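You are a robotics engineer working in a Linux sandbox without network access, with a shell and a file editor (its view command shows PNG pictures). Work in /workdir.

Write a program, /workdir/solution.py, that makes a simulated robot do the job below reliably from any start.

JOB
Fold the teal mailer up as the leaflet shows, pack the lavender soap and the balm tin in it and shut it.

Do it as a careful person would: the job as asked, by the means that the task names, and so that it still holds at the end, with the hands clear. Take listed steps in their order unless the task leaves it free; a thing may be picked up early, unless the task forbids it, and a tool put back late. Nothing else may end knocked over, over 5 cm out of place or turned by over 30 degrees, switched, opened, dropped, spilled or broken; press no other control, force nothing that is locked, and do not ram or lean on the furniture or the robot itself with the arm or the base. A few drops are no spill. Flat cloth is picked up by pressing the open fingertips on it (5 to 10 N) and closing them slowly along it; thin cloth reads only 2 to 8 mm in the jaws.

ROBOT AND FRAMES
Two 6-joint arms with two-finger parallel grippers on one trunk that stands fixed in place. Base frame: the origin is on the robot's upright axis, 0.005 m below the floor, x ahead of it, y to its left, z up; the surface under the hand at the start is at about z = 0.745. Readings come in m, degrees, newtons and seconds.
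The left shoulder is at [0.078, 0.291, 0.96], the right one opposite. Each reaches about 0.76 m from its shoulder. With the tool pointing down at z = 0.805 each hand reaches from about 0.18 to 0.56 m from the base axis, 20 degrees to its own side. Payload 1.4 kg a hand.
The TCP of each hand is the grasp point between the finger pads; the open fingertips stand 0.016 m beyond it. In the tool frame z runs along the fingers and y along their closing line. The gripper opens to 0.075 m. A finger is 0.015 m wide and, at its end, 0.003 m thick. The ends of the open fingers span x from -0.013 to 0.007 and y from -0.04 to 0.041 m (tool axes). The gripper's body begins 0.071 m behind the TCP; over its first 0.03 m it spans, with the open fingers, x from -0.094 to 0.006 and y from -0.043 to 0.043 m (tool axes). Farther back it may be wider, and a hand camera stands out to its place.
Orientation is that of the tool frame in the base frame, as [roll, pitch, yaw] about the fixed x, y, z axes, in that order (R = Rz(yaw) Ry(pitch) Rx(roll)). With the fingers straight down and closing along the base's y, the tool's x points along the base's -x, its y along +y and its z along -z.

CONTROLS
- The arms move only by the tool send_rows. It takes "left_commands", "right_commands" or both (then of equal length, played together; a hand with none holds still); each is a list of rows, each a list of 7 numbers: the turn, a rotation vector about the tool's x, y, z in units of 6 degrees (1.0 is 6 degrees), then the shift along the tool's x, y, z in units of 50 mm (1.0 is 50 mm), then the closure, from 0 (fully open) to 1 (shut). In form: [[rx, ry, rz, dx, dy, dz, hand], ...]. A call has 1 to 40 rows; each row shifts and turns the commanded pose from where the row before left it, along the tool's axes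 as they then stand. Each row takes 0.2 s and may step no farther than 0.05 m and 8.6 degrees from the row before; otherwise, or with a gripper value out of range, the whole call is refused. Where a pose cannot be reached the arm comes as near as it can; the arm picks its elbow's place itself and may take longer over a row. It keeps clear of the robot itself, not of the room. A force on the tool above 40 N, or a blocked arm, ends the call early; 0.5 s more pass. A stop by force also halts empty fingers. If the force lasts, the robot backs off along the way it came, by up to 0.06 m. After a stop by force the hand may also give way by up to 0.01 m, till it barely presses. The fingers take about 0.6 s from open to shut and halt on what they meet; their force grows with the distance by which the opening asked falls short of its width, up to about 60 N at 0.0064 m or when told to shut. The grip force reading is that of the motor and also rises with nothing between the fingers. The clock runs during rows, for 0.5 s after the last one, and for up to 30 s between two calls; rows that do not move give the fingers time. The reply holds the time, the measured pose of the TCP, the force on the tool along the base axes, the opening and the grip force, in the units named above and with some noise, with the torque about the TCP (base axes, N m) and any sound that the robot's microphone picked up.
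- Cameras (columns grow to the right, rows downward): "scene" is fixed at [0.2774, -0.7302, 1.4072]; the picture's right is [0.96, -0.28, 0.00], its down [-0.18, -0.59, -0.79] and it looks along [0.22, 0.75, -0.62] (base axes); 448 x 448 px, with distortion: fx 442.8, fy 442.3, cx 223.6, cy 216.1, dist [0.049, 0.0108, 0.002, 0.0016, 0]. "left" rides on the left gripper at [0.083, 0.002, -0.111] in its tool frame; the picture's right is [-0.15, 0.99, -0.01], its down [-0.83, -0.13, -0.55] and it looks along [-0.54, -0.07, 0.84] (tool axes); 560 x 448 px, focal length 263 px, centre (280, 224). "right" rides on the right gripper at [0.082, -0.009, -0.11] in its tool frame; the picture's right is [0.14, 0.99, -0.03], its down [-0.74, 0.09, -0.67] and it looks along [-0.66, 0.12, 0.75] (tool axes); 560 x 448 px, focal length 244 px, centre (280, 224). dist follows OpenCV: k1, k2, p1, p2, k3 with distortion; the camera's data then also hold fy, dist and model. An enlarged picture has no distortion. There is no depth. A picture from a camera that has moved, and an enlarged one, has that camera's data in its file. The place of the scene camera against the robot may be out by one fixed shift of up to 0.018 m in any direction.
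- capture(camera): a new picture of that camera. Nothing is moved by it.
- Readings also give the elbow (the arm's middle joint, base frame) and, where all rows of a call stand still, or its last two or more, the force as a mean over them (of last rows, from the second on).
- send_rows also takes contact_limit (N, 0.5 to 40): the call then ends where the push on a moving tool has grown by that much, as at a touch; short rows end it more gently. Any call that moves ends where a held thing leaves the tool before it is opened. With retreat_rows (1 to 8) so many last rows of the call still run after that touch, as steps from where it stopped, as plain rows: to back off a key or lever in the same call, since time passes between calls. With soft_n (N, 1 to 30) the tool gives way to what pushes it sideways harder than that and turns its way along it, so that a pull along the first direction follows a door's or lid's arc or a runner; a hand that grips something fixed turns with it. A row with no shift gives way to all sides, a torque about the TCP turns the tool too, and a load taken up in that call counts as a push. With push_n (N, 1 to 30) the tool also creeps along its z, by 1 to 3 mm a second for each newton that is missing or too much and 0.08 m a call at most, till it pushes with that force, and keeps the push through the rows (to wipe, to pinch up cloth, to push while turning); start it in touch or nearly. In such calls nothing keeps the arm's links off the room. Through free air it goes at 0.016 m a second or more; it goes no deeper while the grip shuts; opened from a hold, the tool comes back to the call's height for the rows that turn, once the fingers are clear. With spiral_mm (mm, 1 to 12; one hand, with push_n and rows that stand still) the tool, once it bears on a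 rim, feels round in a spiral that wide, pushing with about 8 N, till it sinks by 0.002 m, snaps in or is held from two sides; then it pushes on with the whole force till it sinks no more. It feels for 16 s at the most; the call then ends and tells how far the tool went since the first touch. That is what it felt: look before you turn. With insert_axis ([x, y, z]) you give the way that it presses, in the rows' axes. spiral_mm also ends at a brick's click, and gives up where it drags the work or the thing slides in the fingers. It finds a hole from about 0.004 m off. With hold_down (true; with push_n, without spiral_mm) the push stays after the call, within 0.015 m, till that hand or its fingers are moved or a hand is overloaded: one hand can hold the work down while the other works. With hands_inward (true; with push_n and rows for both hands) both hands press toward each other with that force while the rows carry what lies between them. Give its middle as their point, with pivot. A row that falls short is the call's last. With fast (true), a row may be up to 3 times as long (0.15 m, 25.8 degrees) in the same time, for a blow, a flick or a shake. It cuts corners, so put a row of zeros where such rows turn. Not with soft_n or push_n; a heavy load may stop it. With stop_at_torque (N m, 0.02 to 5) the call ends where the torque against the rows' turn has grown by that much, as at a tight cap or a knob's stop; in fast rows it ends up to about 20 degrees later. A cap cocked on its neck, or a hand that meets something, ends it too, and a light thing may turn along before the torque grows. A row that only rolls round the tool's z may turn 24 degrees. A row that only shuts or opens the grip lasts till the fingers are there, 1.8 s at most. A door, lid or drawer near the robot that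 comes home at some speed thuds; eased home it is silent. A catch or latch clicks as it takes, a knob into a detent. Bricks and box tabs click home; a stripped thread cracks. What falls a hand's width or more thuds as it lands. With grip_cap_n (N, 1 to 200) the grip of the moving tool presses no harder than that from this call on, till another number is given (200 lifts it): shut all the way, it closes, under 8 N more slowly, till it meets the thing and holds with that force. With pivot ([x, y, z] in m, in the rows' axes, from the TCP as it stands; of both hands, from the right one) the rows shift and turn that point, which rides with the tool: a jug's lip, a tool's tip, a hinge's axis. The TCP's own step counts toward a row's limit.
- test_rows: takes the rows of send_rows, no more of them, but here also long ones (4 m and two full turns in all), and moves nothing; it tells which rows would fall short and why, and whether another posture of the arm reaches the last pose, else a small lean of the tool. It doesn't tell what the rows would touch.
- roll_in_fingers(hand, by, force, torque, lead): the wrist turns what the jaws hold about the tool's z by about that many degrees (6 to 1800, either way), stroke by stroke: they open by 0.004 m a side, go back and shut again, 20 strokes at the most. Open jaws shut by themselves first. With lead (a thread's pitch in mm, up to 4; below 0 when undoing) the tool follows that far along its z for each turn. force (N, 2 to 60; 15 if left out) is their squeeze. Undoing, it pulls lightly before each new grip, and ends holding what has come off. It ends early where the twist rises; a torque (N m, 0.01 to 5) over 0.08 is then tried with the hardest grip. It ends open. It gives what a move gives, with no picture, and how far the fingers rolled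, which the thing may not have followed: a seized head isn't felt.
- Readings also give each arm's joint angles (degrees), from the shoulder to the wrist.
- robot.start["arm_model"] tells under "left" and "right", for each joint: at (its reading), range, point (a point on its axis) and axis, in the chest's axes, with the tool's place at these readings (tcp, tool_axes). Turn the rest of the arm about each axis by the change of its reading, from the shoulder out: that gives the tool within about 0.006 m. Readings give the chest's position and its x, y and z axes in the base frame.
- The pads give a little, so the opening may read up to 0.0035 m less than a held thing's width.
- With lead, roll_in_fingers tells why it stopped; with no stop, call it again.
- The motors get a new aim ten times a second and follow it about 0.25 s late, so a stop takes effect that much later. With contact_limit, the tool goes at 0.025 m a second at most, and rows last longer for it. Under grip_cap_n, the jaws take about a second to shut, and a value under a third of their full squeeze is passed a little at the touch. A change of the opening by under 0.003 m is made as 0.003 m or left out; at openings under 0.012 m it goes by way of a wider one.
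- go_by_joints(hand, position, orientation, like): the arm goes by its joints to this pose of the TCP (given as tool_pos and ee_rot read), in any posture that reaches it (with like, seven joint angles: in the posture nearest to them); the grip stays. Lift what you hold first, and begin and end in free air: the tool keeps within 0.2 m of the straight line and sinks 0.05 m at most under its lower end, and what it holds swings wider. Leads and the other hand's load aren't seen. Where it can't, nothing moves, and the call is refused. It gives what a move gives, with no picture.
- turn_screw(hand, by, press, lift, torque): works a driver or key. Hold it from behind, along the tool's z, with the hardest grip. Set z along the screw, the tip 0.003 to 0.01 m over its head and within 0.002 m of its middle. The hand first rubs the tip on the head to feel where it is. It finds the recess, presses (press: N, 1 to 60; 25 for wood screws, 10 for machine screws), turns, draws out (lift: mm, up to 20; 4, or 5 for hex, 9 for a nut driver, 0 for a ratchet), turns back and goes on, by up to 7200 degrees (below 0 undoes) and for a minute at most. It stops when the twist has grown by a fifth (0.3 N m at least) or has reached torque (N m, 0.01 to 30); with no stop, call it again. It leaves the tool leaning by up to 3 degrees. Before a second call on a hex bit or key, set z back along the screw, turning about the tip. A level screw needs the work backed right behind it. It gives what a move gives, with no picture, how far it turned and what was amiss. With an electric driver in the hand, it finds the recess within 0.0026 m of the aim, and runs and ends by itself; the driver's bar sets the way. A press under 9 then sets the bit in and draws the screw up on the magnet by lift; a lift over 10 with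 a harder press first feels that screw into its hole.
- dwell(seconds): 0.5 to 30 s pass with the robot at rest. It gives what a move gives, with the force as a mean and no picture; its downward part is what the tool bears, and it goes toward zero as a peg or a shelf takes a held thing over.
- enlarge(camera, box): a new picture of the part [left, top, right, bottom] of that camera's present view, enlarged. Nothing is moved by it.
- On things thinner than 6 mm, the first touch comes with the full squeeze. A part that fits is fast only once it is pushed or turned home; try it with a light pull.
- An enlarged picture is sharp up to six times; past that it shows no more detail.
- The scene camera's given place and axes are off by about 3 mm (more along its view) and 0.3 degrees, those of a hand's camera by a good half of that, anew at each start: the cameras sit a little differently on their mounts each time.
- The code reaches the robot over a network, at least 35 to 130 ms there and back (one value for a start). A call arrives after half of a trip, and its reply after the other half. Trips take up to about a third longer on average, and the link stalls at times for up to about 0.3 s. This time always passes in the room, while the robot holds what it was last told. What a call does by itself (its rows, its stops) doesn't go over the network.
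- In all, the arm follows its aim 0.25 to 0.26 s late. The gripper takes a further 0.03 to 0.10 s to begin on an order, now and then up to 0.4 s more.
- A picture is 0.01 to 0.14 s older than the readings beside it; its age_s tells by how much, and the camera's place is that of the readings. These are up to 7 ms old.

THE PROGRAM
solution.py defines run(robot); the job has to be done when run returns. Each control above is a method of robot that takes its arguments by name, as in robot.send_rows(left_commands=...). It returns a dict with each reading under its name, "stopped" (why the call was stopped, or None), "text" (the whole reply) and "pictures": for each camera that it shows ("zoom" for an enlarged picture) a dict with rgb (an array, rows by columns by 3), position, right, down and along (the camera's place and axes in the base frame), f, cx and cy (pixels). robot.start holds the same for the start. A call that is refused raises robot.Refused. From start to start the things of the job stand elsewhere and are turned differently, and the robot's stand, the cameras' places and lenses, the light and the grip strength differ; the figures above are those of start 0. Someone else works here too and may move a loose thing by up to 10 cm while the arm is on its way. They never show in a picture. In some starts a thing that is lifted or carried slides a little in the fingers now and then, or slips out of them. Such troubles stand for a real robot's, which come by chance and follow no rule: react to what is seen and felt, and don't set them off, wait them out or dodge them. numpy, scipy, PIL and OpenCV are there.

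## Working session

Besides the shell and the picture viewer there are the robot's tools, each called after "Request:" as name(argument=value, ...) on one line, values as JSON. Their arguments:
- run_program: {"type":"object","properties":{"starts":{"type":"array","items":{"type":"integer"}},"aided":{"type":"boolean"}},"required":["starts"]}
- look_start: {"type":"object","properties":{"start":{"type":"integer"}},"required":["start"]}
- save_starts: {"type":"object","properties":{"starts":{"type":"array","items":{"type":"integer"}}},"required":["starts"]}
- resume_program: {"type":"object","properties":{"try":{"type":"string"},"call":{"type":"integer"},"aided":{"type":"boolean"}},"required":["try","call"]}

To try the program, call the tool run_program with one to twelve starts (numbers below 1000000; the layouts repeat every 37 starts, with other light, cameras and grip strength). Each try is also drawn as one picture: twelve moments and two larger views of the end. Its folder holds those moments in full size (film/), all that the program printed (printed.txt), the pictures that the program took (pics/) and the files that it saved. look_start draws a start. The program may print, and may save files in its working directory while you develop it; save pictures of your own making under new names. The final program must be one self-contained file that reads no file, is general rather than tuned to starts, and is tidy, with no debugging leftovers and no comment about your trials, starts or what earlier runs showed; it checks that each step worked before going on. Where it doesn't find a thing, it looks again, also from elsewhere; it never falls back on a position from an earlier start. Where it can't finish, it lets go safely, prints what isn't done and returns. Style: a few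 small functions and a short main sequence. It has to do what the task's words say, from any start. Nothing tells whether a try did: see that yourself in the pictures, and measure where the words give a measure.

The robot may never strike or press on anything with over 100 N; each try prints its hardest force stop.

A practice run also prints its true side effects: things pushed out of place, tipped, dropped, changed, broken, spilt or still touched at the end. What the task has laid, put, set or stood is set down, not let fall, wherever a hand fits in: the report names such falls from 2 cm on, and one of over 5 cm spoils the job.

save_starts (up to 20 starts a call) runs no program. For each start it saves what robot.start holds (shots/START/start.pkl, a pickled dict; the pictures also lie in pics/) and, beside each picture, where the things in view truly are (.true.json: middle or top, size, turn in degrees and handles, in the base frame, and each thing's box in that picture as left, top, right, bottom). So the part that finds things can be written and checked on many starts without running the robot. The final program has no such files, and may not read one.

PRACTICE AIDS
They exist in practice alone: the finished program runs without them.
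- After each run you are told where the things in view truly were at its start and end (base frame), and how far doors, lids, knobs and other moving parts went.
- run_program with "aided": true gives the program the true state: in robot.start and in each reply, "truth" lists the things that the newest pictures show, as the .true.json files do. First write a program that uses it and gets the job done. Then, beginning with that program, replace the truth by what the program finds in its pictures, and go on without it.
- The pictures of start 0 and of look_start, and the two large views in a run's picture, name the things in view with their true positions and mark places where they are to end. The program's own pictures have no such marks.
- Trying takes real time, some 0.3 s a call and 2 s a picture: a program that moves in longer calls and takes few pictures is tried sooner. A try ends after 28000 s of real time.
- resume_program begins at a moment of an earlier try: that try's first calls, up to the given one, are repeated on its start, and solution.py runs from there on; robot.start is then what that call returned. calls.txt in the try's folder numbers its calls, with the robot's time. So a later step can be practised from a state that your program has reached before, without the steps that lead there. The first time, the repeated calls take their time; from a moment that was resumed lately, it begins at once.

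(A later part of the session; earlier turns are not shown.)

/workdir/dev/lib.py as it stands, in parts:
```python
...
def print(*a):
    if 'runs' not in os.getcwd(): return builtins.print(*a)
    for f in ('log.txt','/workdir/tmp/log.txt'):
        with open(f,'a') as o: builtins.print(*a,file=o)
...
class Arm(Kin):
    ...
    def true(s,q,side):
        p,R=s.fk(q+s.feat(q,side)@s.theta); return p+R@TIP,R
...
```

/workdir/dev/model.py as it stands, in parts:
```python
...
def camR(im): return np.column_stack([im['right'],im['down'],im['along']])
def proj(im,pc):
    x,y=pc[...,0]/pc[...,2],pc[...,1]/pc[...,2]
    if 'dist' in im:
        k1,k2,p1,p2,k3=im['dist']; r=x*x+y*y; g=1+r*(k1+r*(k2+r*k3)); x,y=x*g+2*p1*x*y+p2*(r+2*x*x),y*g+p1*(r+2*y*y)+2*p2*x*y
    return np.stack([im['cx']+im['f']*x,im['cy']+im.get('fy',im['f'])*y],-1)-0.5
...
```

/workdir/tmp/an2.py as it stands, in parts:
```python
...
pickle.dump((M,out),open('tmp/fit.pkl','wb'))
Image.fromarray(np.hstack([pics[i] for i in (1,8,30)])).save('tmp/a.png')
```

```bash
cd /workdir && cut -c1-220 tmp/log.txt | head -40; tail -2 runs/016_start1/calls.txt
```

```text
[69] in box[0.455, -0.021, 0.748] y-141 t0 r[ 38.  -99.   22.4] F[ 0.1 -8.3  4.5] F=22
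[71] grip box[0.457, -0.022, 0.749] y-141 t1 r[ 36.1 -86.9  19.4] F[-0.9 -1.1 -0.8] F=26
[72] to 60 box[0.458, -0.034, 0.75] y-142 t2 r[ 37.4 -74.8  32.1] F[-2.1 -1.   1.2] B=2 F=54
   torque -0.566 [ 2.2  1.  -0.8] 0.0023 [55.2, 47.3, 0.0, 87.0, 36.2, 125.0, 10.7]
[75] back box[0.456, -0.026, 0.748] y-141 t0 r[ 35.2 -83.9  29.8] F[2.2 1.1 5.1] F=25
[77] to 90 box[0.459, -0.036, 0.748] y-143 t0 r[ 37.2 -59.7  35. ] F[-1.9  0.2  1.6] F=87
   torque -0.147 [-6.8 -0.8 -0.3] 0.0025 [40.6, 38.4, 0.0, 95.9, 28.0, 92.1, 5.7]
[80] back box[0.457, -0.026, 0.748] y-142 t0 r[ 37.7 -80.8  27.8] F[1.3 0.5 0.8] F=44
[82] to 120 box[0.465, -0.034, 0.748] y-144 t0 r[ 37.8 -42.3  30. ] F[ 3.  -0.7  2.3] F=118
   torque -0.115 [ 0.2 -1.7 -1.1] 0.0025 [25.7, 44.2, 0.0, 92.4, 28.4, 59.0, 1.5]
[85] back box[0.455, -0.022, 0.748] y-142 t0 r[ 39.7 -71.3  29.3] F[2.1 0.1 0.2] F=61
[87] to 150 box[0.469, -0.03, 0.755] y-144 t7 r[ 38.6 -33.9  22.6] F[ 1.1 -0.7  5.3] B=7 F=141 lfe=-6 rfe=-6
   torque -2.166 [-7.6  6.7 -5.8] 0.0027 [15.8, 60.9, 0.0, 77.7, 39.3, 27.1, -4.6]
[90] back box[0.454, -0.02, 0.748] y-142 t0 r[ 39.9 -60.6  31.6] F[ 2.9  0.6 -0.7] F=76 lfe=-1 rfe=-1
[93] dwell box[0.456, -0.023, 0.748] y-142 t0 F=76 lfe=-1 rfe=-1
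[94] dwell box[0.456, -0.023, 0.748] y-142 t0 F=76 lfe=-1 rfe=-1
MARK b call 94 /workdir/runs/017_start1
65 178.5 s dwell
66 199.1 s dwell
```

```bash
cd /workdir && ls . dev tmp runs && cat dev/kin.py dev/lib.py
```

```text
.:
dev
pics
runs
shots
solution.py
start0
tmp

dev:
__pycache__
calib.py
kin.py
lib.py
model.py

runs:
002_start9
003_start9
004_start11
005_start11
006_start9
007_start10
007_start9
008_start9
009_start1
010_start1
011_start1
012_start1
013_start1
014_start1
015_start1
016_start1
017_start1

tmp:
a.png
an.py
an2.py
an3.py
c1.py
cal1.pkl
fit.pkl
g.py
log.txt
rect.py
scenes.png
sheet0.png
import numpy as np
from scipy.spatial.transform import Rotation as Ro
def rodr(a,t):
    K=np.array([[0,-a[2],a[1]],[a[2],0,-a[0]],[-a[1],a[0],0]]); return np.eye(3)+np.sin(t)*K+(1-np.cos(t))*K@K
class Kin:
    def __init__(s,m,chest=(0,0,0.96)):
        I=[0,1,3,4,5,6]; s.I=I
        s.at=np.radians(np.array(m['at'])[I]); s.rng=np.radians(np.array(m['range'])[I]); s.pt=np.array(m['point'])[I]+chest
        a=np.array(m['axis'])[I]; s.ax=a/np.linalg.norm(a,axis=1)[:,None]; s.tcp=np.array(m['tcp'])+chest
        s.R=Ro.from_matrix(np.array(m['tool_axes']).T).as_matrix()
    def fk(s,q,jac=False):
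        R=np.eye(3); t=np.zeros(3); A=[];P=[]
        for a,p,d in zip(s.ax,s.pt,q-s.at):
            A.append(R@a); P.append(R@p+t); r=rodr(a,d); t=t+R@(p-r@p); R=R@r
        p=R@s.tcp+t
        if jac:
            A=np.array(A);P=np.array(P); return p,R@s.R,np.vstack([np.cross(A,p-P).T,A.T]),P
        return p,R@s.R
    def ik(s,p,R,q):
        q=np.array(q,float)
        for i in range(40):
            p0,R0,J,_=s.fk(q,True); e=np.r_[p-p0,Ro.from_matrix(R@R0.T).as_rotvec()]
            if np.abs(e).max()<1e-6: break
            d=np.linalg.solve(J.T@J+1e-7*np.eye(6),J.T@e); q+=d*min(1,0.4/np.abs(d).max())
        return q
import numpy as np, pickle, time
from PIL import Image, ImageDraw
from scipy.spatial.transform import Rotation as Ro
np.set_printoptions(precision=1,suppress=True,linewidth=200)
H=('left','right')
import builtins,os
def print(*a):
    if 'runs' not in os.getcwd(): return builtins.print(*a)
    for f in ('log.txt','/workdir/tmp/log.txt'):
        with open(f,'a') as o: builtins.print(*a,file=o)
def unit(v): v=np.array(v,float); return v/np.linalg.norm(v)
def rot(axis,deg): return Ro.from_rotvec(unit(axis)*np.radians(deg)).as_matrix()
X,Y,Z=np.eye(3)
def frame(z,x):
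    z=unit(z); x=np.array(x,float); x=unit(x-z*(x@z)); return np.column_stack([x,np.cross(z,x),z])
def pose(r,h): return np.array(r[h+'_tool_pos']), Ro.from_euler('xyz',r[h+'_ee_rot'],degrees=True).as_matrix()
SH={'front wall':'F','back wall':'B','lid':'L','tuck flap':'T','left front ear':'lfe','right front ear':'rfe','left back ear':'lbe','right back ear':'rbe','left outer wall':'lo','left wall top':'lt','left inner wall':'li','right outer wall':'ro','right wall top':'rt','right inner wall':'ri','left lid wing':'lw','right lid wing':'rw'}
from kin import Kin
TIP=np.array([0,0,0.016])
DB=np.radians([0.55,1.45,0.95,0.9,0.85,0.75]); KP=np.array([80,80,80,10,10,10.])
class Arm(Kin):
    def __init__(s,h,model,r):
        Kin.__init__(s,model); s.h=h; s.theta=np.zeros(14); s.mount=np.zeros(6); s.read(r); s.sync(); s.g=float(np.clip(1-r[h+'_finger_gap']/0.075,0,1))
    def read(s,r):
        s.pose=pose(r,s.h); s.q=s.ik(*s.pose,np.radians(np.array(r[s.h+'_joint angles'])[s.I]))
    def sync(s):
        s.cmd=s.pose; s.qd=s.q.copy(); s.side=np.zeros(6); s.trim=np.zeros(6); s.F=np.zeros(3)
    def aim(s):
        return s.true(s.qd,0*s.side)
    def tip(s): return s.true(s.q,s.side)[0]
    def wrench(s):
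        qc=s.ik(*s.cmd,s.q); p,R,J,P=s.fk(s.q,True); ax=J[3:].T; J=np.vstack([np.cross(ax,p+R@TIP-P).T,ax.T])
        return np.linalg.solve(J.T,KP*(qc-s.q-DB*s.side))
    def feat(s,q,side):
        p,Rt,J,P=s.fk(q,True); ax=J[3:].T
        xs=np.array([(P[1]+P[2])/2,(P[2]+P[3])/2,P[4],P[5],p+Rt@[-0.04,0,-0.09]]); ms=9.8*np.array([1.5,1,.45,.4,.7])
        g=np.array([np.cross(ms[max(j-1,0):]@(xs[max(j-1,0):]-P[j]),-Z)@ax[j] for j in range(6)])
        return np.radians(np.hstack([np.eye(6),np.diag(side)[:,:1],np.diag(g)[:,1:5],np.diag(np.tanh(g/0.05))[:,3:]]))
    def true(s,q,side):
        p,R=s.fk(q+s.feat(q,side)@s.theta); return p+R@TIP,R
    def solve(s,tip,R,q0=None):
        qt=s.ik(tip-R@TIP,R,s.qd if q0 is None else q0); q=qt
        for i in range(2): q=qt-s.feat(q,np.zeros(6))@s.theta
        return q
    def row(s,q):
        side=np.clip(s.side+(q-s.qd)/np.radians(0.1),-1,1); s.trim*=np.clip(1-np.abs(side-s.side),0,1)*np.exp(-np.abs(q-s.qd)/0.2); s.side=side; s.qd=q
        qc=q+DB*s.side+s.trim+s.fk(q,True)[2][:3].T@s.F/KP
        lo=s.rng[:,0]+0.03; lo[2]=np.radians(21); q2=np.clip(qc,lo,s.rng[:,1]-0.03)
        if np.abs(q2-qc).max()>0.02: print('   clip',s.h,np.degrees(qc))
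        p,R=s.fk(q2); pc,Rc=s.cmd
        rv=Ro.from_matrix(Rc.T@R).as_rotvec(); d=Rc.T@(p-pc); k=min(1,np.radians(8.5)/(np.linalg.norm(rv)+1e-9),0.049/(np.linalg.norm(d)+1e-9))
        s.cmd=(pc+Rc@d*k,Rc@Ro.from_rotvec(rv*k).as_matrix())
        return [float(v) for v in(*(np.degrees(rv*k)/6),*(d*k/0.05),s.g)]
class Bot:
    def __init__(s,robot,state=None):
        open('/workdir/tmp/log.txt','w').close(); s.robot=robot; s.r=robot.start; s.pics=[]; s.n=0; s.mem={}
        if state:
            s.A,s.sc,s.n,s.r,s.mem=pickle.load(open(state,'rb'))
        else:
            s.A={h:Arm(h,s.r['arm_model'][h],s.r) for h in H}; s.sc=s.r['pictures']['scene']
    def mark(s,name):
        pickle.dump((s.A,s.sc,s.n,s.r,s.mem),open(name+'.pkl','wb')); print('MARK',name,'call',s.n,os.getcwd())
    def tip(s,h): return s.A[h].tip()
    def send(s,rows,**kw):
        N=len(next(iter(rows.values())))
        for i in range(0,N,40):
            s.r=s.robot.send_rows(**{h+'_commands':v[i:i+40] for h,v in rows.items()},**kw); s.n+=1
            for a in s.A.values(): a.read(s.r)
            ex={k:v for k,v in s.r.items() if not(k.startswith(('left_','right_','chest','left joints','right joints')) or k in('text','time_s','truth','pictures','stopped','stops so far') or k.startswith('stopped in'))}
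            if ex: print('   #',s.n,ex)
            if s.r['stopped']:
                print('   #',s.n,'STOP',s.r['stopped'])
                for h in rows: s.A[h].sync()
                break
        return s.r
    def go(s,left=None,right=None,step=0.025,ang=6,**kw):
        W={h:w for h,w in(('left',left),('right',right)) if w is not None}
        W={h:([w] if isinstance(w,tuple) else w) for h,w in W.items()}
        rows={h:[] for h in W}
        for k in range(max(len(w) for w in W.values())):
            seg={};n=1
            for h,w in W.items():
                a=s.A[h]; p,R,g,F=(*w[min(k,len(w)-1)],None,None,None)[:4]; t0,R0=a.aim()
                if R is None: R=R0
                if p is None: p=t0
                if g is not None: a.g=g
                rv=Ro.from_matrix(R0.T@R).as_rotvec(); seg[h]=(t0,np.array(p,float),R0,rv,a.F,a.F if F is None else np.array(F,float))
                n=int(max(n,np.ceil(np.linalg.norm(p-t0)/step),np.ceil(np.degrees(np.linalg.norm(rv))/ang)))
            for h,(t0,t1,R0,rv,F0,F1) in seg.items():
                a=s.A[h]
                for i in range(1,n+1):
                    R=R0@Ro.from_rotvec(rv*i/n).as_matrix(); p=t0+(t1-t0)*i/n; a.F=F0+(F1-F0)*i/n
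                    rows[h].append(a.row(a.solve(p,R)))
        return s.send(rows,**kw)
    def settle(s,*hs,n=3,tol=0.0012):
        for i in range(n):
            rows={}
            for h in hs:
                a=s.A[h]
                if np.linalg.norm(a.tip()-a.aim()[0])<tol: continue
                e=a.qd-a.q; e[0]-=np.radians(a.theta[6])*a.side[0]; big=np.abs(e)>np.radians(0.1); same=(np.sign(e)==a.side)
                a.trim=np.where(big,np.where(same,a.trim+0.8*e,0),a.trim); a.side=np.where(big,np.sign(e),a.side)
                rows[h]=[a.row(a.qd)]
            if not rows: break
            s.send(rows)
    def by(s,step=0.025,**T): return s.go(step=step,**{h:(s.A[h].aim()[0]+np.array(d),) for h,d in T.items()})
    def truth(s): return {t['name']:t for t in s.r['truth']}
    def box(s):
        T=s.truth(); m=T['teal mailer']; c=np.array(m['centre']); yaw=m['yaw']
        return c,rot(Z,yaw)
    def ang(s): return {SH[k[12:]]:t['now'] for k,t in s.truth().items() if 'now' in t}
    def log(s,tag='',hs=H):
        T=s.truth(); m=T.get('teal mailer')
        o=f"[{s.n}] {tag} "
        if m:
            c,B=s.box(); o+=f"box{m['centre']} y{m['yaw']:.0f} t{m['tilt']} "
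            for h in hs: o+=f"{h[0]}{B.T@(s.tip(h)-c)*1000} F{B.T@s.r[h+'_wrist_force']} "
        print(o+' '.join(f"{k}={v:.0f}" for k,v in sorted(s.ang().items()) if abs(v)>0.9))
    def snap(s,cam,tag='',at=None,w=0.2):
        if at is None: r=s.robot.capture(camera=cam); im=r['pictures'][cam]
        else:
            sc=s.sc
            if cam!='scene': sc=s.robot.capture(camera=cam)['pictures'][cam]; s.n+=1
            d=np.array(at)-sc['position']; z=d@sc['along']; u=sc['cx']+sc['f']*d@sc['right']/z; v=sc['cy']+sc['f']*d@sc['down']/z; k=sc['f']*w/z
            hh,ww=sc['rgb'].shape[:2]; k=min(k,hh/2-1); u=np.clip(u,k,ww-k); v=np.clip(v,k,hh-k)
            r=s.robot.enlarge(camera=cam,box=[int(u-k),int(v-k),int(u+k),int(v+k)]); im=r['pictures']['zoom']
        s.n+=1
        if 'truth' in r: s.r['truth']=r['truth']
        I=Image.fromarray(im['rgb']).point(lambda v:255*(v/255)**0.7); ImageDraw.Draw(I).text((3,3),f'{s.n} {tag}',fill=(255,255,0))
        s.pics.append(I); s.sheet(); return im
    def sheet(s,cols=4,h=336):
        for k in range(0,len(s.pics),12):
            P=s.pics[k:k+12]; w=max(int(I.width*h/I.height) for I in P); Wd=Image.new('RGB',(w*min(cols,len(P)),h*((len(P)+cols-1)//cols)))
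            for i,I in enumerate(P): Wd.paste(I.resize((int(I.width*h/I.height),h),Image.LANCZOS),(w*(i%cols),h*(i//cols)))
            Wd.save(f'sheet{k//12}.png'); 
            try: Wd.save(f'/workdir/tmp/sheet{k//12}.png')
            except Exception: pass
```

```bash
cd /workdir && cat dev/model.py dev/calib.py solution.py
```

```text
import numpy as np, cv2
from scipy.spatial.transform import Rotation as Ro
from scipy.ndimage import map_coordinates
from kin import rodr
def mirror(h): return h+[(-x,y) for x,y in h[::-1]]
PAN={'base':(None,None,None,mirror([(88.3,-56.5),(88.3,56.5)])),
 'F':('base',(0,-56.5),(-1,0),mirror([(4,-111.3),(9,-115),(11,-121.5),(85,-121.5),(85,-56.5)])),
 'B':('base',(0,56.5),(1,0),mirror([(85,56.5),(85,121.4)])),
 'L':('B',(0,121.4),(1,0),mirror([(77,121.4),(77,231.1)])),
 'T':('L',(0,231.1),(1,0),mirror([(72.3,231.1),(72.3,270),(70.5,278),(66.5,284.5),(60,288.7),(52,290.3)]))}
for k,s in (('l',-1),('r',1)):
    def side(p): return [(s*x,y) for x,y in p][::s]
    ear=[(85,60),(134,60),(137.5,64),(137.5,103.5),(113,117.3),(85,119.3)]
    PAN[k+'be']=('B',(s*85,0),(0,-s),side(ear))
    PAN[k+'fe']=('F',(s*85,0),(0,-s),side([(x,-y) for x,y in ear[::-1]]))
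    PAN[k+'o']=('base',(s*88.3,0),(0,-s),side([(88.3,-57.8),(153.3,-57.8),(153.3,57.8),(88.3,57.8)]))
    PAN[k+'t']=(k+'o',(s*153.3,0),(0,-s),side([(153.3,-53.5),(160,-53.5),(160,53.5),(153.3,53.5)]))
    PAN[k+'i']=(k+'t',(s*160,0),(0,-s),side([(160,-53.3),(223.5,-50.5),(223.5,50.5),(160,53.3)]))
    PAN[k+'w']=('L',(s*77,0),(0,-s),side([(77,124.5),(95,130),(104,135.6),(116,147.3),(132.7,171),(132.7,205.3),(77,224.5)]))
def frames(ang):
    T={}
    for k,(par,pv,ax,_) in PAN.items():
        if par is None: T[k]=(np.eye(3),np.zeros(3)); continue
        r=rodr((*ax,0),np.radians(ang.get(k,0))); p=np.array([*pv,0])/1000; R,t=T[par]; T[k]=(R@r,t+R@(p-r@p))
    return T
def inside(poly,p):
    a=np.array(poly,float); b=np.roll(a,-1,0); x,y=p[:,:1],p[:,1:2]
    with np.errstate(divide='ignore',invalid='ignore'):
        return (((a[:,1]>y)!=(b[:,1]>y))&(x<a[:,0]+(y-a[:,1])*(b[:,0]-a[:,0])/(b[:,1]-a[:,1]))).sum(1)%2==1
def outline(step=4):
    P=[];N=[]
    for k,(_,_,_,poly) in PAN.items():
        a=np.array(poly,float)
        for p,q in zip(a,np.roll(a,-1,0)):
            L=np.linalg.norm(q-p); n=max(1,int(L/step)); t=(q-p)/L
            for i in range(n): P.append(p+(q-p)*(i+.5)/n); N.append([t[1],-t[0]])
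    P=np.array(P);N=np.array(N); ok=np.ones(len(P),bool)
    for k,v in PAN.items():
        for d in (1,5): ok&=~inside(v[3],P+d*N)
    return np.c_[P[ok],np.full(ok.sum(),1.5)]/1000,np.c_[N[ok],np.zeros(ok.sum())]
def camR(im): return np.column_stack([im['right'],im['down'],im['along']])
def proj(im,pc):
    x,y=pc[...,0]/pc[...,2],pc[...,1]/pc[...,2]
    if 'dist' in im:
        k1,k2,p1,p2,k3=im['dist']; r=x*x+y*y; g=1+r*(k1+r*(k2+r*k3)); x,y=x*g+2*p1*x*y+p2*(r+2*x*x),y*g+p1*(r+2*y*y)+2*p2*x*y
    return np.stack([im['cx']+im['f']*x,im['cy']+im.get('fy',im['f'])*y],-1)-0.5
def tealness(rgb):
    I=cv2.GaussianBlur(rgb.astype('f'),(0,0),0.7); return (I[...,1]-I[...,0])/(I[...,1]+I[...,0]+10), I
OUT=outline()
def fitflat(im,R,t,ranges=(40,25,12,6,4)):
    """R,t: box->camera"""
    T,I=tealness(im['rgb']); D=I[...,1]-I[...,0]; P,N=OUT; h,w=T.shape
    for rg in ranges:
        pc=P@R.T+t; u=proj(im,pc); tg=np.cross([0,0,1],N); d=proj(im,(P+1e-3*tg)@R.T+t)-u; n=np.c_[d[:,1],-d[:,0]]; n/=np.linalg.norm(n,axis=1)[:,None]
        n*=np.sign(np.sum(n*(proj(im,(P+1e-3*N)@R.T+t)-u),1))[:,None]
        s=np.arange(-rg-6,rg+6.01,0.5); U=u[:,None]+s[None,:,None]*n[:,None]
        pr=map_coordinates(T,[U[...,1],U[...,0]],order=1,cval=0); dd=map_coordinates(I[...,1]+I[...,2]-2*I[...,0],[U[...,1],U[...,0]],order=1,cval=0)
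        k=np.arange(12,len(s)-12); g=dd[:,k-1]-dd[:,k+1]; ok=(pr[:,k-5]>0.15)&(pr[:,k+11]<-0.05)
        sc=np.where(ok,g,0)*np.exp(-(s[k]/rg)**2/2); j=sc.argmax(1); v=(sc.max(1)>3)&(pc[:,2]>0.03)
        tgt=(u+s[k][j][:,None]*n)[v]; nv=n[v]; Pv=P[v]
        if v.sum()<20: return None
        for it in range(6):
            def res(x): return np.sum((proj(im,(Pv@R.T+t)@Ro.from_rotvec(x[:3]).as_matrix().T+x[3:])-tgt)*nv,1)
            r=res(np.zeros(6)); J=np.stack([(res(e*1e-5)-r)/1e-5 for e in np.eye(6)],1); W=1/(1+(r/(rg/6))**2)
            A=(J.T*W)@J; x=-np.linalg.solve(A+np.diag([10]*3+[100]*3)*rg**2,(J.T*W)@r); Q=Ro.from_rotvec(x[:3]).as_matrix(); R=Q@R; t=Q@t+x[3:]
    return R,t,A,int(v.sum()),float(np.median(np.abs(r))),(Pv,tgt,nv,r)
from lib import *
from model import *
MU=np.r_[np.zeros(6),-0.15,0.04,0.04,0.3,0.1,0.3,0.1,0.3,np.zeros(6)]
SD=np.r_[1,1,1,2,2,2,0.08,0.04,0.04,0.2,0.2,0.3,0.2,0.3,[0.2]*3,[2]*3]
def calibrate(A,obs,c,B,boxsd=(10,10,10,1)):
    """obs: (h,q,side,im,fit)"""
    n=len(MU); rows=[];ys=[]
    for h,q,side,im,f in obs:
        a=A[h]; R,t,info=f[:3]; C=camR(im); Ct=B@R.T; pt=c-Ct@t; dR=Ct@C.T
        p,Rt,J,P=a.fk(q,True); tip=p+Rt@TIP; ax=J[3:].T; J=np.vstack([np.cross(ax,tip-P).T,ax.T]); lever=tip-im['position']
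        e=np.r_[pt+dR@lever-tip,Ro.from_matrix(dR).as_rotvec()]
        M=np.zeros((6,2*n+4)); k=H.index(h)*n; d=np.radians(1)
        M[:,k:k+n]=np.hstack([J@a.feat(q,side),np.vstack([np.cross(Rt.T,lever).T,Rt])*d,np.vstack([Rt,0*Rt])*1e-3])
        M[:3,-4:-1]=-np.eye(3)*1e-3; M[:,-1]=-np.r_[np.cross(Z,tip-c),Z]*d
        G=np.block([[Ct@np.cross(np.eye(3),C.T@lever).T,Ct],[Ct,np.zeros((3,3))]])
        S=G@np.linalg.inv(info)@G.T+np.diag([0.0006**2]*3+[np.radians(.13)**2]*3); L=np.linalg.inv(np.linalg.cholesky(S))
        rows.append(L@M); ys.append(L@e)
    rows=np.array(rows); ys=np.array(ys); mu=np.r_[MU,MU,0,0,0,0]; sd=np.r_[SD,SD,boxsd]; w=np.ones(len(ys))
    for it in range(5):
        M=(rows*w[:,None,None]).reshape(-1,len(mu)); y=(ys*w[:,None]).ravel()
        x=mu+np.linalg.solve(M.T@M+np.diag(sd**-2.),M.T@(y-M@mu)); r=np.linalg.norm(ys-rows@x,axis=1); w=1/np.sqrt(1+(r/5)**2)
    for i,h in enumerate(H): A[h].theta=x[i*n:i*n+14]; A[h].mount=x[i*n+14:i*n+20]; print(h,np.round(x[i*n:i*n+n],2).tolist())
    print('box',x[-4:],'res',r)
    return c+x[-4:-1]/1000,rot(Z,x[-1])@B
import sys; sys.path.insert(0,'/workdir/dev')
from lib import *
def run(robot):
    b=Bot(robot,'/workdir/runs/016_start1/b.pkl')
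    c,B=b.box(); P=lambda x,y,z: c+B@np.array([x,y,z])/1000
    b.go(left=[(P(-30,-90,140),None,1,0*Z),([0.3,0.35,0.95],frame(-Z,-X))],right=[(P(30,22,120),None,1,0*Z)])
    def G(a,r=35,g=1,d=0):
        W=rot(X,90-a); return (P(45,-56.5,0)+B@W@[0,d/1000,r/1000],B@W@rot(Y,20)@frame(-Z,X),g)
    b.go(right=[G(60,110,0.55),G(30,85,0.55,-5)]); b.go(right=G(30,35,0.55,-5),step=0.008); b.log('in',['right'])
    b.snap('scene','',P(0,-60,30),0.15)
    b.go(right=G(30,35,1,-3),grip_cap_n=30); b.log('grip',['right']); cur=30
    for A in (60,90,120,150):
        b.go(right=[G(a) for a in np.linspace(cur,A,8)]); b.log(f'to {A}',['right']); w=b.A['right'].wrench()
        print('   torque',round(float((w[3:]+np.cross(b.tip('right')-P(0,-56.5,0),w[:3]))@B[:,0]),3),B.T@w[:3],b.r['right_finger_gap'],b.r['right_joint angles'])
        b.snap('scene','',P(0,-60,30),0.15)
        cur=max(30,A*0.52)
        b.go(right=[G(a) for a in np.linspace(A,cur,8)]); b.go(right=G(cur,35,0.3)); b.log('back',['right']); b.go(right=G(cur,35,1))
    b.go(right=G(cur,35,0.3))
    for i in range(2): b.r=robot.dwell(seconds=20); b.n+=1; b.log('dwell',[])
    b.mark('b')
```

View /workdir/start0/pics/000_scene.png

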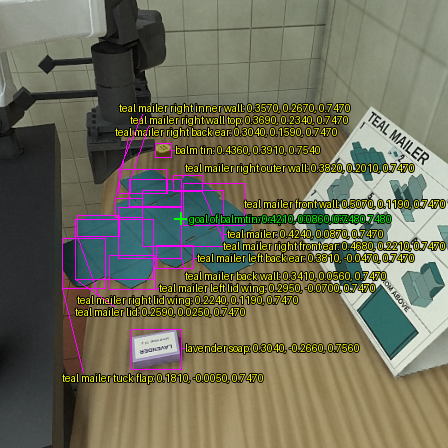

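View /workdir/tmp/sheet0.png

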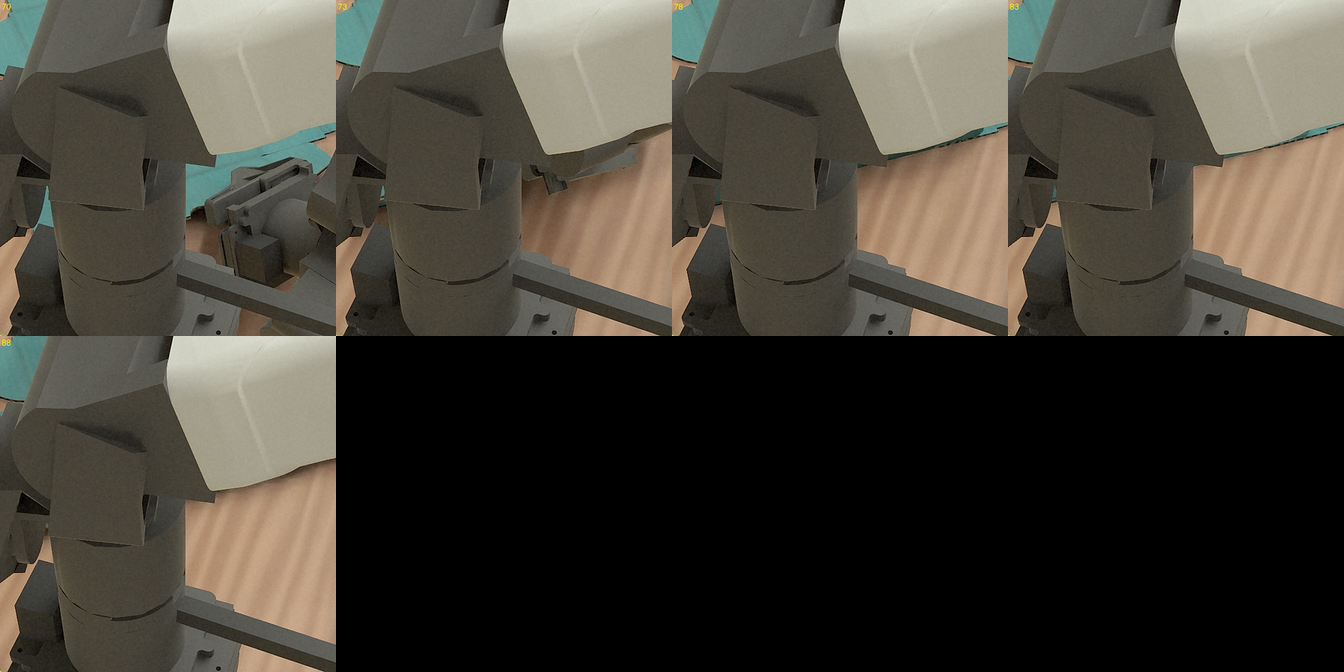

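```bash
cd /workdir && python3 -c "
import json
for t in json.load(open('shots/1/pics/'+[f for f in __import__('os').listdir('shots/1/pics') if 'scene' in f and 'true' in f][0])): print(t)
" 2>&1 | head -40; ls shots/1 shots/1/pics
```

```text
time_s
things
shots/1:
pics
start.pkl

shots/1/pics:
000_left.json
000_left.png
000_left.true.json
000_right.json
000_right.png
000_right.true.json
000_scene.json
000_scene.png
000_scene.true.json
```

```bash
cd /workdir && python3 -c "
import json
for t in json.load(open('shots/1/pics/000_scene.true.json'))['things']: print(t)
" 2>&1 | cut -c1-520 | head -40; cat runs/017_start1/log.txt | cut -c1-220
```

```text
{'name': 'teal mailer', 'centre': [0.441, -0.004, 0.748], 'size': [0.176, 0.113, 0.003], 'yaw': -132.0, 'tilt': 0, 'foot_top_z': [0.747, 0.75], 'box': [176, 216, 288, 292]}
{'name': 'lavender soap', 'centre': [0.339, -0.403, 0.758], 'size': [0.079, 0.05, 0.023], 'yaw': 98.0, 'tilt': 0, 'foot_top_z': [0.747, 0.77]}
{'name': 'teal mailer inside', 'top': [0.444, -0.007, 0.75], 'size': [0.132, 0.086], 'yaw': -132.0}
{'name': 'balm tin', 'centre': [0.503, 0.25, 0.755], 'size': [0.049, 0.049, 0.018], 'yaw': 106.0, 'tilt': 0, 'foot_top_z': [0.747, 0.764], 'box': [128, 339, 160, 373]}
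{'name': 'teal mailer right inner wall', 'centre': [0.313, -0.147, 0.748], 'handles': [[0.296, -0.165, 0.748]], 'moves': 'turns', 'axis': [-0.74, 0.67, 0.0], 'pivot': [0.334, -0.123, 0.748], 'now': 0.0, 'shut_open': [90.0, 0.0], 'box': [287, 202, 343, 238]}
{'name': 'teal mailer right wall top', 'centre': [0.336, -0.121, 0.748], 'moves': 'turns', 'axis': [-0.74, 0.67, 0.0], 'pivot': [0.338, -0.118, 0.748], 'now': 0.0, 'shut_open': [90.0, 0.0], 'box': [283, 205, 319, 239]}
{'name': 'teal mailer right outer wall', 'centre': [0.36, -0.094, 0.748], 'moves': 'turns', 'axis': [-0.74, 0.67, 0.0], 'pivot': [0.382, -0.07, 0.748], 'now': -0.0, 'shut_open': [90.0, 0.0], 'box': [256, 205, 317, 253]}
{'name': 'teal mailer right front ear', 'centre': [0.302, -0.027, 0.748], 'handles': [[0.292, -0.044, 0.748]], 'moves': 'turns', 'axis': [-0.74, 0.67, 0.0], 'pivot': [0.317, -0.007, 0.748], 'now': -0.0, 'shut_open': [90.0, 0.0], 'box': [288, 245, 325, 276]}
{'name': 'teal mailer right back ear', 'centre': [0.433, -0.144, 0.748], 'handles': [[0.417, -0.156, 0.748]], 'moves': 'turns', 'axis': [-0.74, 0.67, 0.0], 'pivot': [0.451, -0.127, 0.748], 'now': 0.0, 'shut_open': [90.0, 0.0], 'box': [238, 195, 274, 216]}
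{'name': 'teal mailer front wall', 'centre': [0.375, 0.055, 0.748], 'moves': 'turns', 'axis': [0.67, 0.74, 0.0], 'pivot': [0.399, 0.034, 0.748], 'now': 0.0, 'shut_open': [90.0, 0.0], 'box': [207, 253, 308, 318]}
{'name': 'teal mailer back wall', 'centre': [0.507, -0.063, 0.748], 'moves': 'turns', 'axis': [-0.67, -0.74, 0.0], 'pivot': [0.483, -0.042, 0.748], 'now': -0.0, 'shut_open': [90.0, 0.0], 'box': [163, 198, 254, 249]}
{'name': 'teal mailer right lid wing', 'centre': [0.505, -0.197, 0.748], 'handles': [[0.497, -0.222, 0.748]], 'moves': 'turns', 'axis': [-0.74, 0.67, 0.0], 'pivot': [0.52, -0.178, 0.748], 'now': 0.0, 'shut_open': [90.0, 0.0], 'box': [211, 169, 245, 199]}
{'name': 'teal mailer left front ear', 'centre': [0.449, 0.136, 0.748], 'handles': [[0.465, 0.148, 0.748]], 'moves': 'turns', 'axis': [0.74, -0.67, 0.0], 'pivot': [0.431, 0.119, 0.748], 'now': -0.0, 'shut_open': [90.0, 0.0], 'box': [181, 292, 225, 324]}
{'name': 'teal mailer lid', 'centre': [0.572, -0.122, 0.748], 'moves': 'turns', 'axis': [-0.67, -0.74, 0.0], 'pivot': [0.531, -0.085, 0.748], 'now': -0.0, 'shut_open': [90.0, 0.0], 'box': [144, 171, 234, 226]}
{'name': 'teal mailer left outer wall', 'centre': [0.521, 0.086, 0.748], 'moves': 'turns', 'axis': [0.74, -0.67, 0.0], 'pivot': [0.5, 0.062, 0.748], 'now': -0.0, 'shut_open': [90.0, 0.0], 'box': [143, 250, 205, 308]}
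{'name': 'teal mailer left back ear', 'centre': [0.579, 0.019, 0.748], 'handles': [[0.589, 0.037, 0.748]], 'moves': 'turns', 'axis': [0.74, -0.67, 0.0], 'pivot': [0.564, -0.001, 0.748], 'now': 0.0, 'shut_open': [90.0, 0.0], 'box': [142, 228, 177, 258]}
[69] in box[0.455, -0.021, 0.748] y-141 t0 r[ 38.  -99.   22.4] F[ 0.1 -8.3  4.5] F=22
[71] grip box[0.457, -0.022, 0.749] y-141 t1 r[ 36.1 -86.9  19.4] F[-0.9 -1.1 -0.8] F=26
[72] to 60 box[0.458, -0.034, 0.75] y-142 t2 r[ 37.4 -74.8  32.1] F[-2.1 -1.   1.2] B=2 F=54
   torque -0.566 [ 2.2  1.  -0.8] 0.0023 [55.2, 47.3, 0.0, 87.0, 36.2, 125.0, 10.7]
[75] back box[0.456, -0.026, 0.748] y-141 t0 r[ 35.2 -83.9  29.8] F[2.2 1.1 5.1] F=25
[77] to 90 box[0.459, -0.036, 0.748] y-143 t0 r[ 37.2 -59.7  35. ] F[-1.9  0.2  1.6] F=87
   torque -0.147 [-6.8 -0.8 -0.3] 0.0025 [40.6, 38.4, 0.0, 95.9, 28.0, 92.1, 5.7]
[80] back box[0.457, -0.026, 0.748] y-142 t0 r[ 37.7 -80.8  27.8] F[1.3 0.5 0.8] F=44
[82] to 120 box[0.465, -0.034, 0.748] y-144 t0 r[ 37.8 -42.3  30. ] F[ 3.  -0.7  2.3] F=118
   torque -0.115 [ 0.2 -1.7 -1.1] 0.0025 [25.7, 44.2, 0.0, 92.4, 28.4, 59.0, 1.5]
[85] back box[0.455, -0.022, 0.748] y-142 t0 r[ 39.7 -71.3  29.3] F[2.1 0.1 0.2] F=61
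[87] to 150 box[0.469, -0.03, 0.755] y-144 t7 r[ 38.6 -33.9  22.6] F[ 1.1 -0.7  5.3] B=7 F=141 lfe=-6 rfe=-6
   torque -2.166 [-7.6  6.7 -5.8] 0.0027 [15.8, 60.9, 0.0, 77.7, 39.3, 27.1, -4.6]
[90] back box[0.454, -0.02, 0.748] y-142 t0 r[ 39.9 -60.6  31.6] F[ 2.9  0.6 -0.7] F=76 lfe=-1 rfe=-1
[93] dwell box[0.456, -0.023, 0.748] y-142 t0 F=76 lfe=-1 rfe=-1
[94] dwell box[0.456, -0.023, 0.748] y-142 t0 F=76 lfe=-1 rfe=-1
MARK b call 94 /workdir/runs/017_start1
```

```bash
cd /workdir && cat > tmp/top.py <<'E'
import sys; sys.path.insert(0,'/workdir/dev')
import pickle, numpy as np, cv2, json
from model import *
out=[]
for s in range(20):
    r=pickle.load(open(f'shots/{s}/start.pkl','rb'))
    T={t['name']:t for t in json.load(open(f'shots/{s}/pics/000_scene.true.json'))['things']}
    z=T['teal mailer']['centre'][2]
    xs=np.arange(0.9,0.0,-0.004); ys=np.arange(0.7,-0.7,-0.004)
    P=np.stack([*np.meshgrid(xs,ys,indexing='ij'),np.full((len(xs),len(ys)),z)],-1)
    O=np.zeros((*P.shape[:2],3),np.uint8)
    for c in ('left','right','scene'):
        im=r['pictures'][c]; pc=(P-im['position'])@camR(im); u=proj(im,pc).astype('f'); h,w=im['rgb'].shape[:2]
        ok=(pc[...,2]>0.02)&(u[...,0]>0)&(u[...,0]<w-1)&(u[...,1]>0)&(u[...,1]<h-1)
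        I=cv2.remap(im['rgb'],u[...,0],u[...,1],cv2.INTER_LINEAR)
        if c=='scene': ok&=(O.sum(-1)==0)|(I.max(-1).astype(int)-I.min(-1)>0.25*I.max(-1))
        O[ok]=I[ok]
    O=(255*(O/255)**0.7).astype(np.uint8)
    for x in (0.2,0.4,0.6,0.8): cv2.line(O,(0,int((0.9-x)/0.004)),(350,int((0.9-x)/0.004)),(255,0,0),1)
    for y in (-0.4,0,0.4): cv2.line(O,(int((0.7-y)/0.004),0),(int((0.7-y)/0.004),225),(255,0,0),1)
    cv2.putText(O,str(s),(3,15),0,0.6,(255,255,0),2); O[:,-2:]=255; O[-2:]=255
    out.append(O)
cv2.imwrite('tmp/a.png',np.vstack([np.hstack(out[i:i+4]) for i in range(0,20,4)])[...,::-1])
E
python3 tmp/top.py
```

```text
(no output)
```

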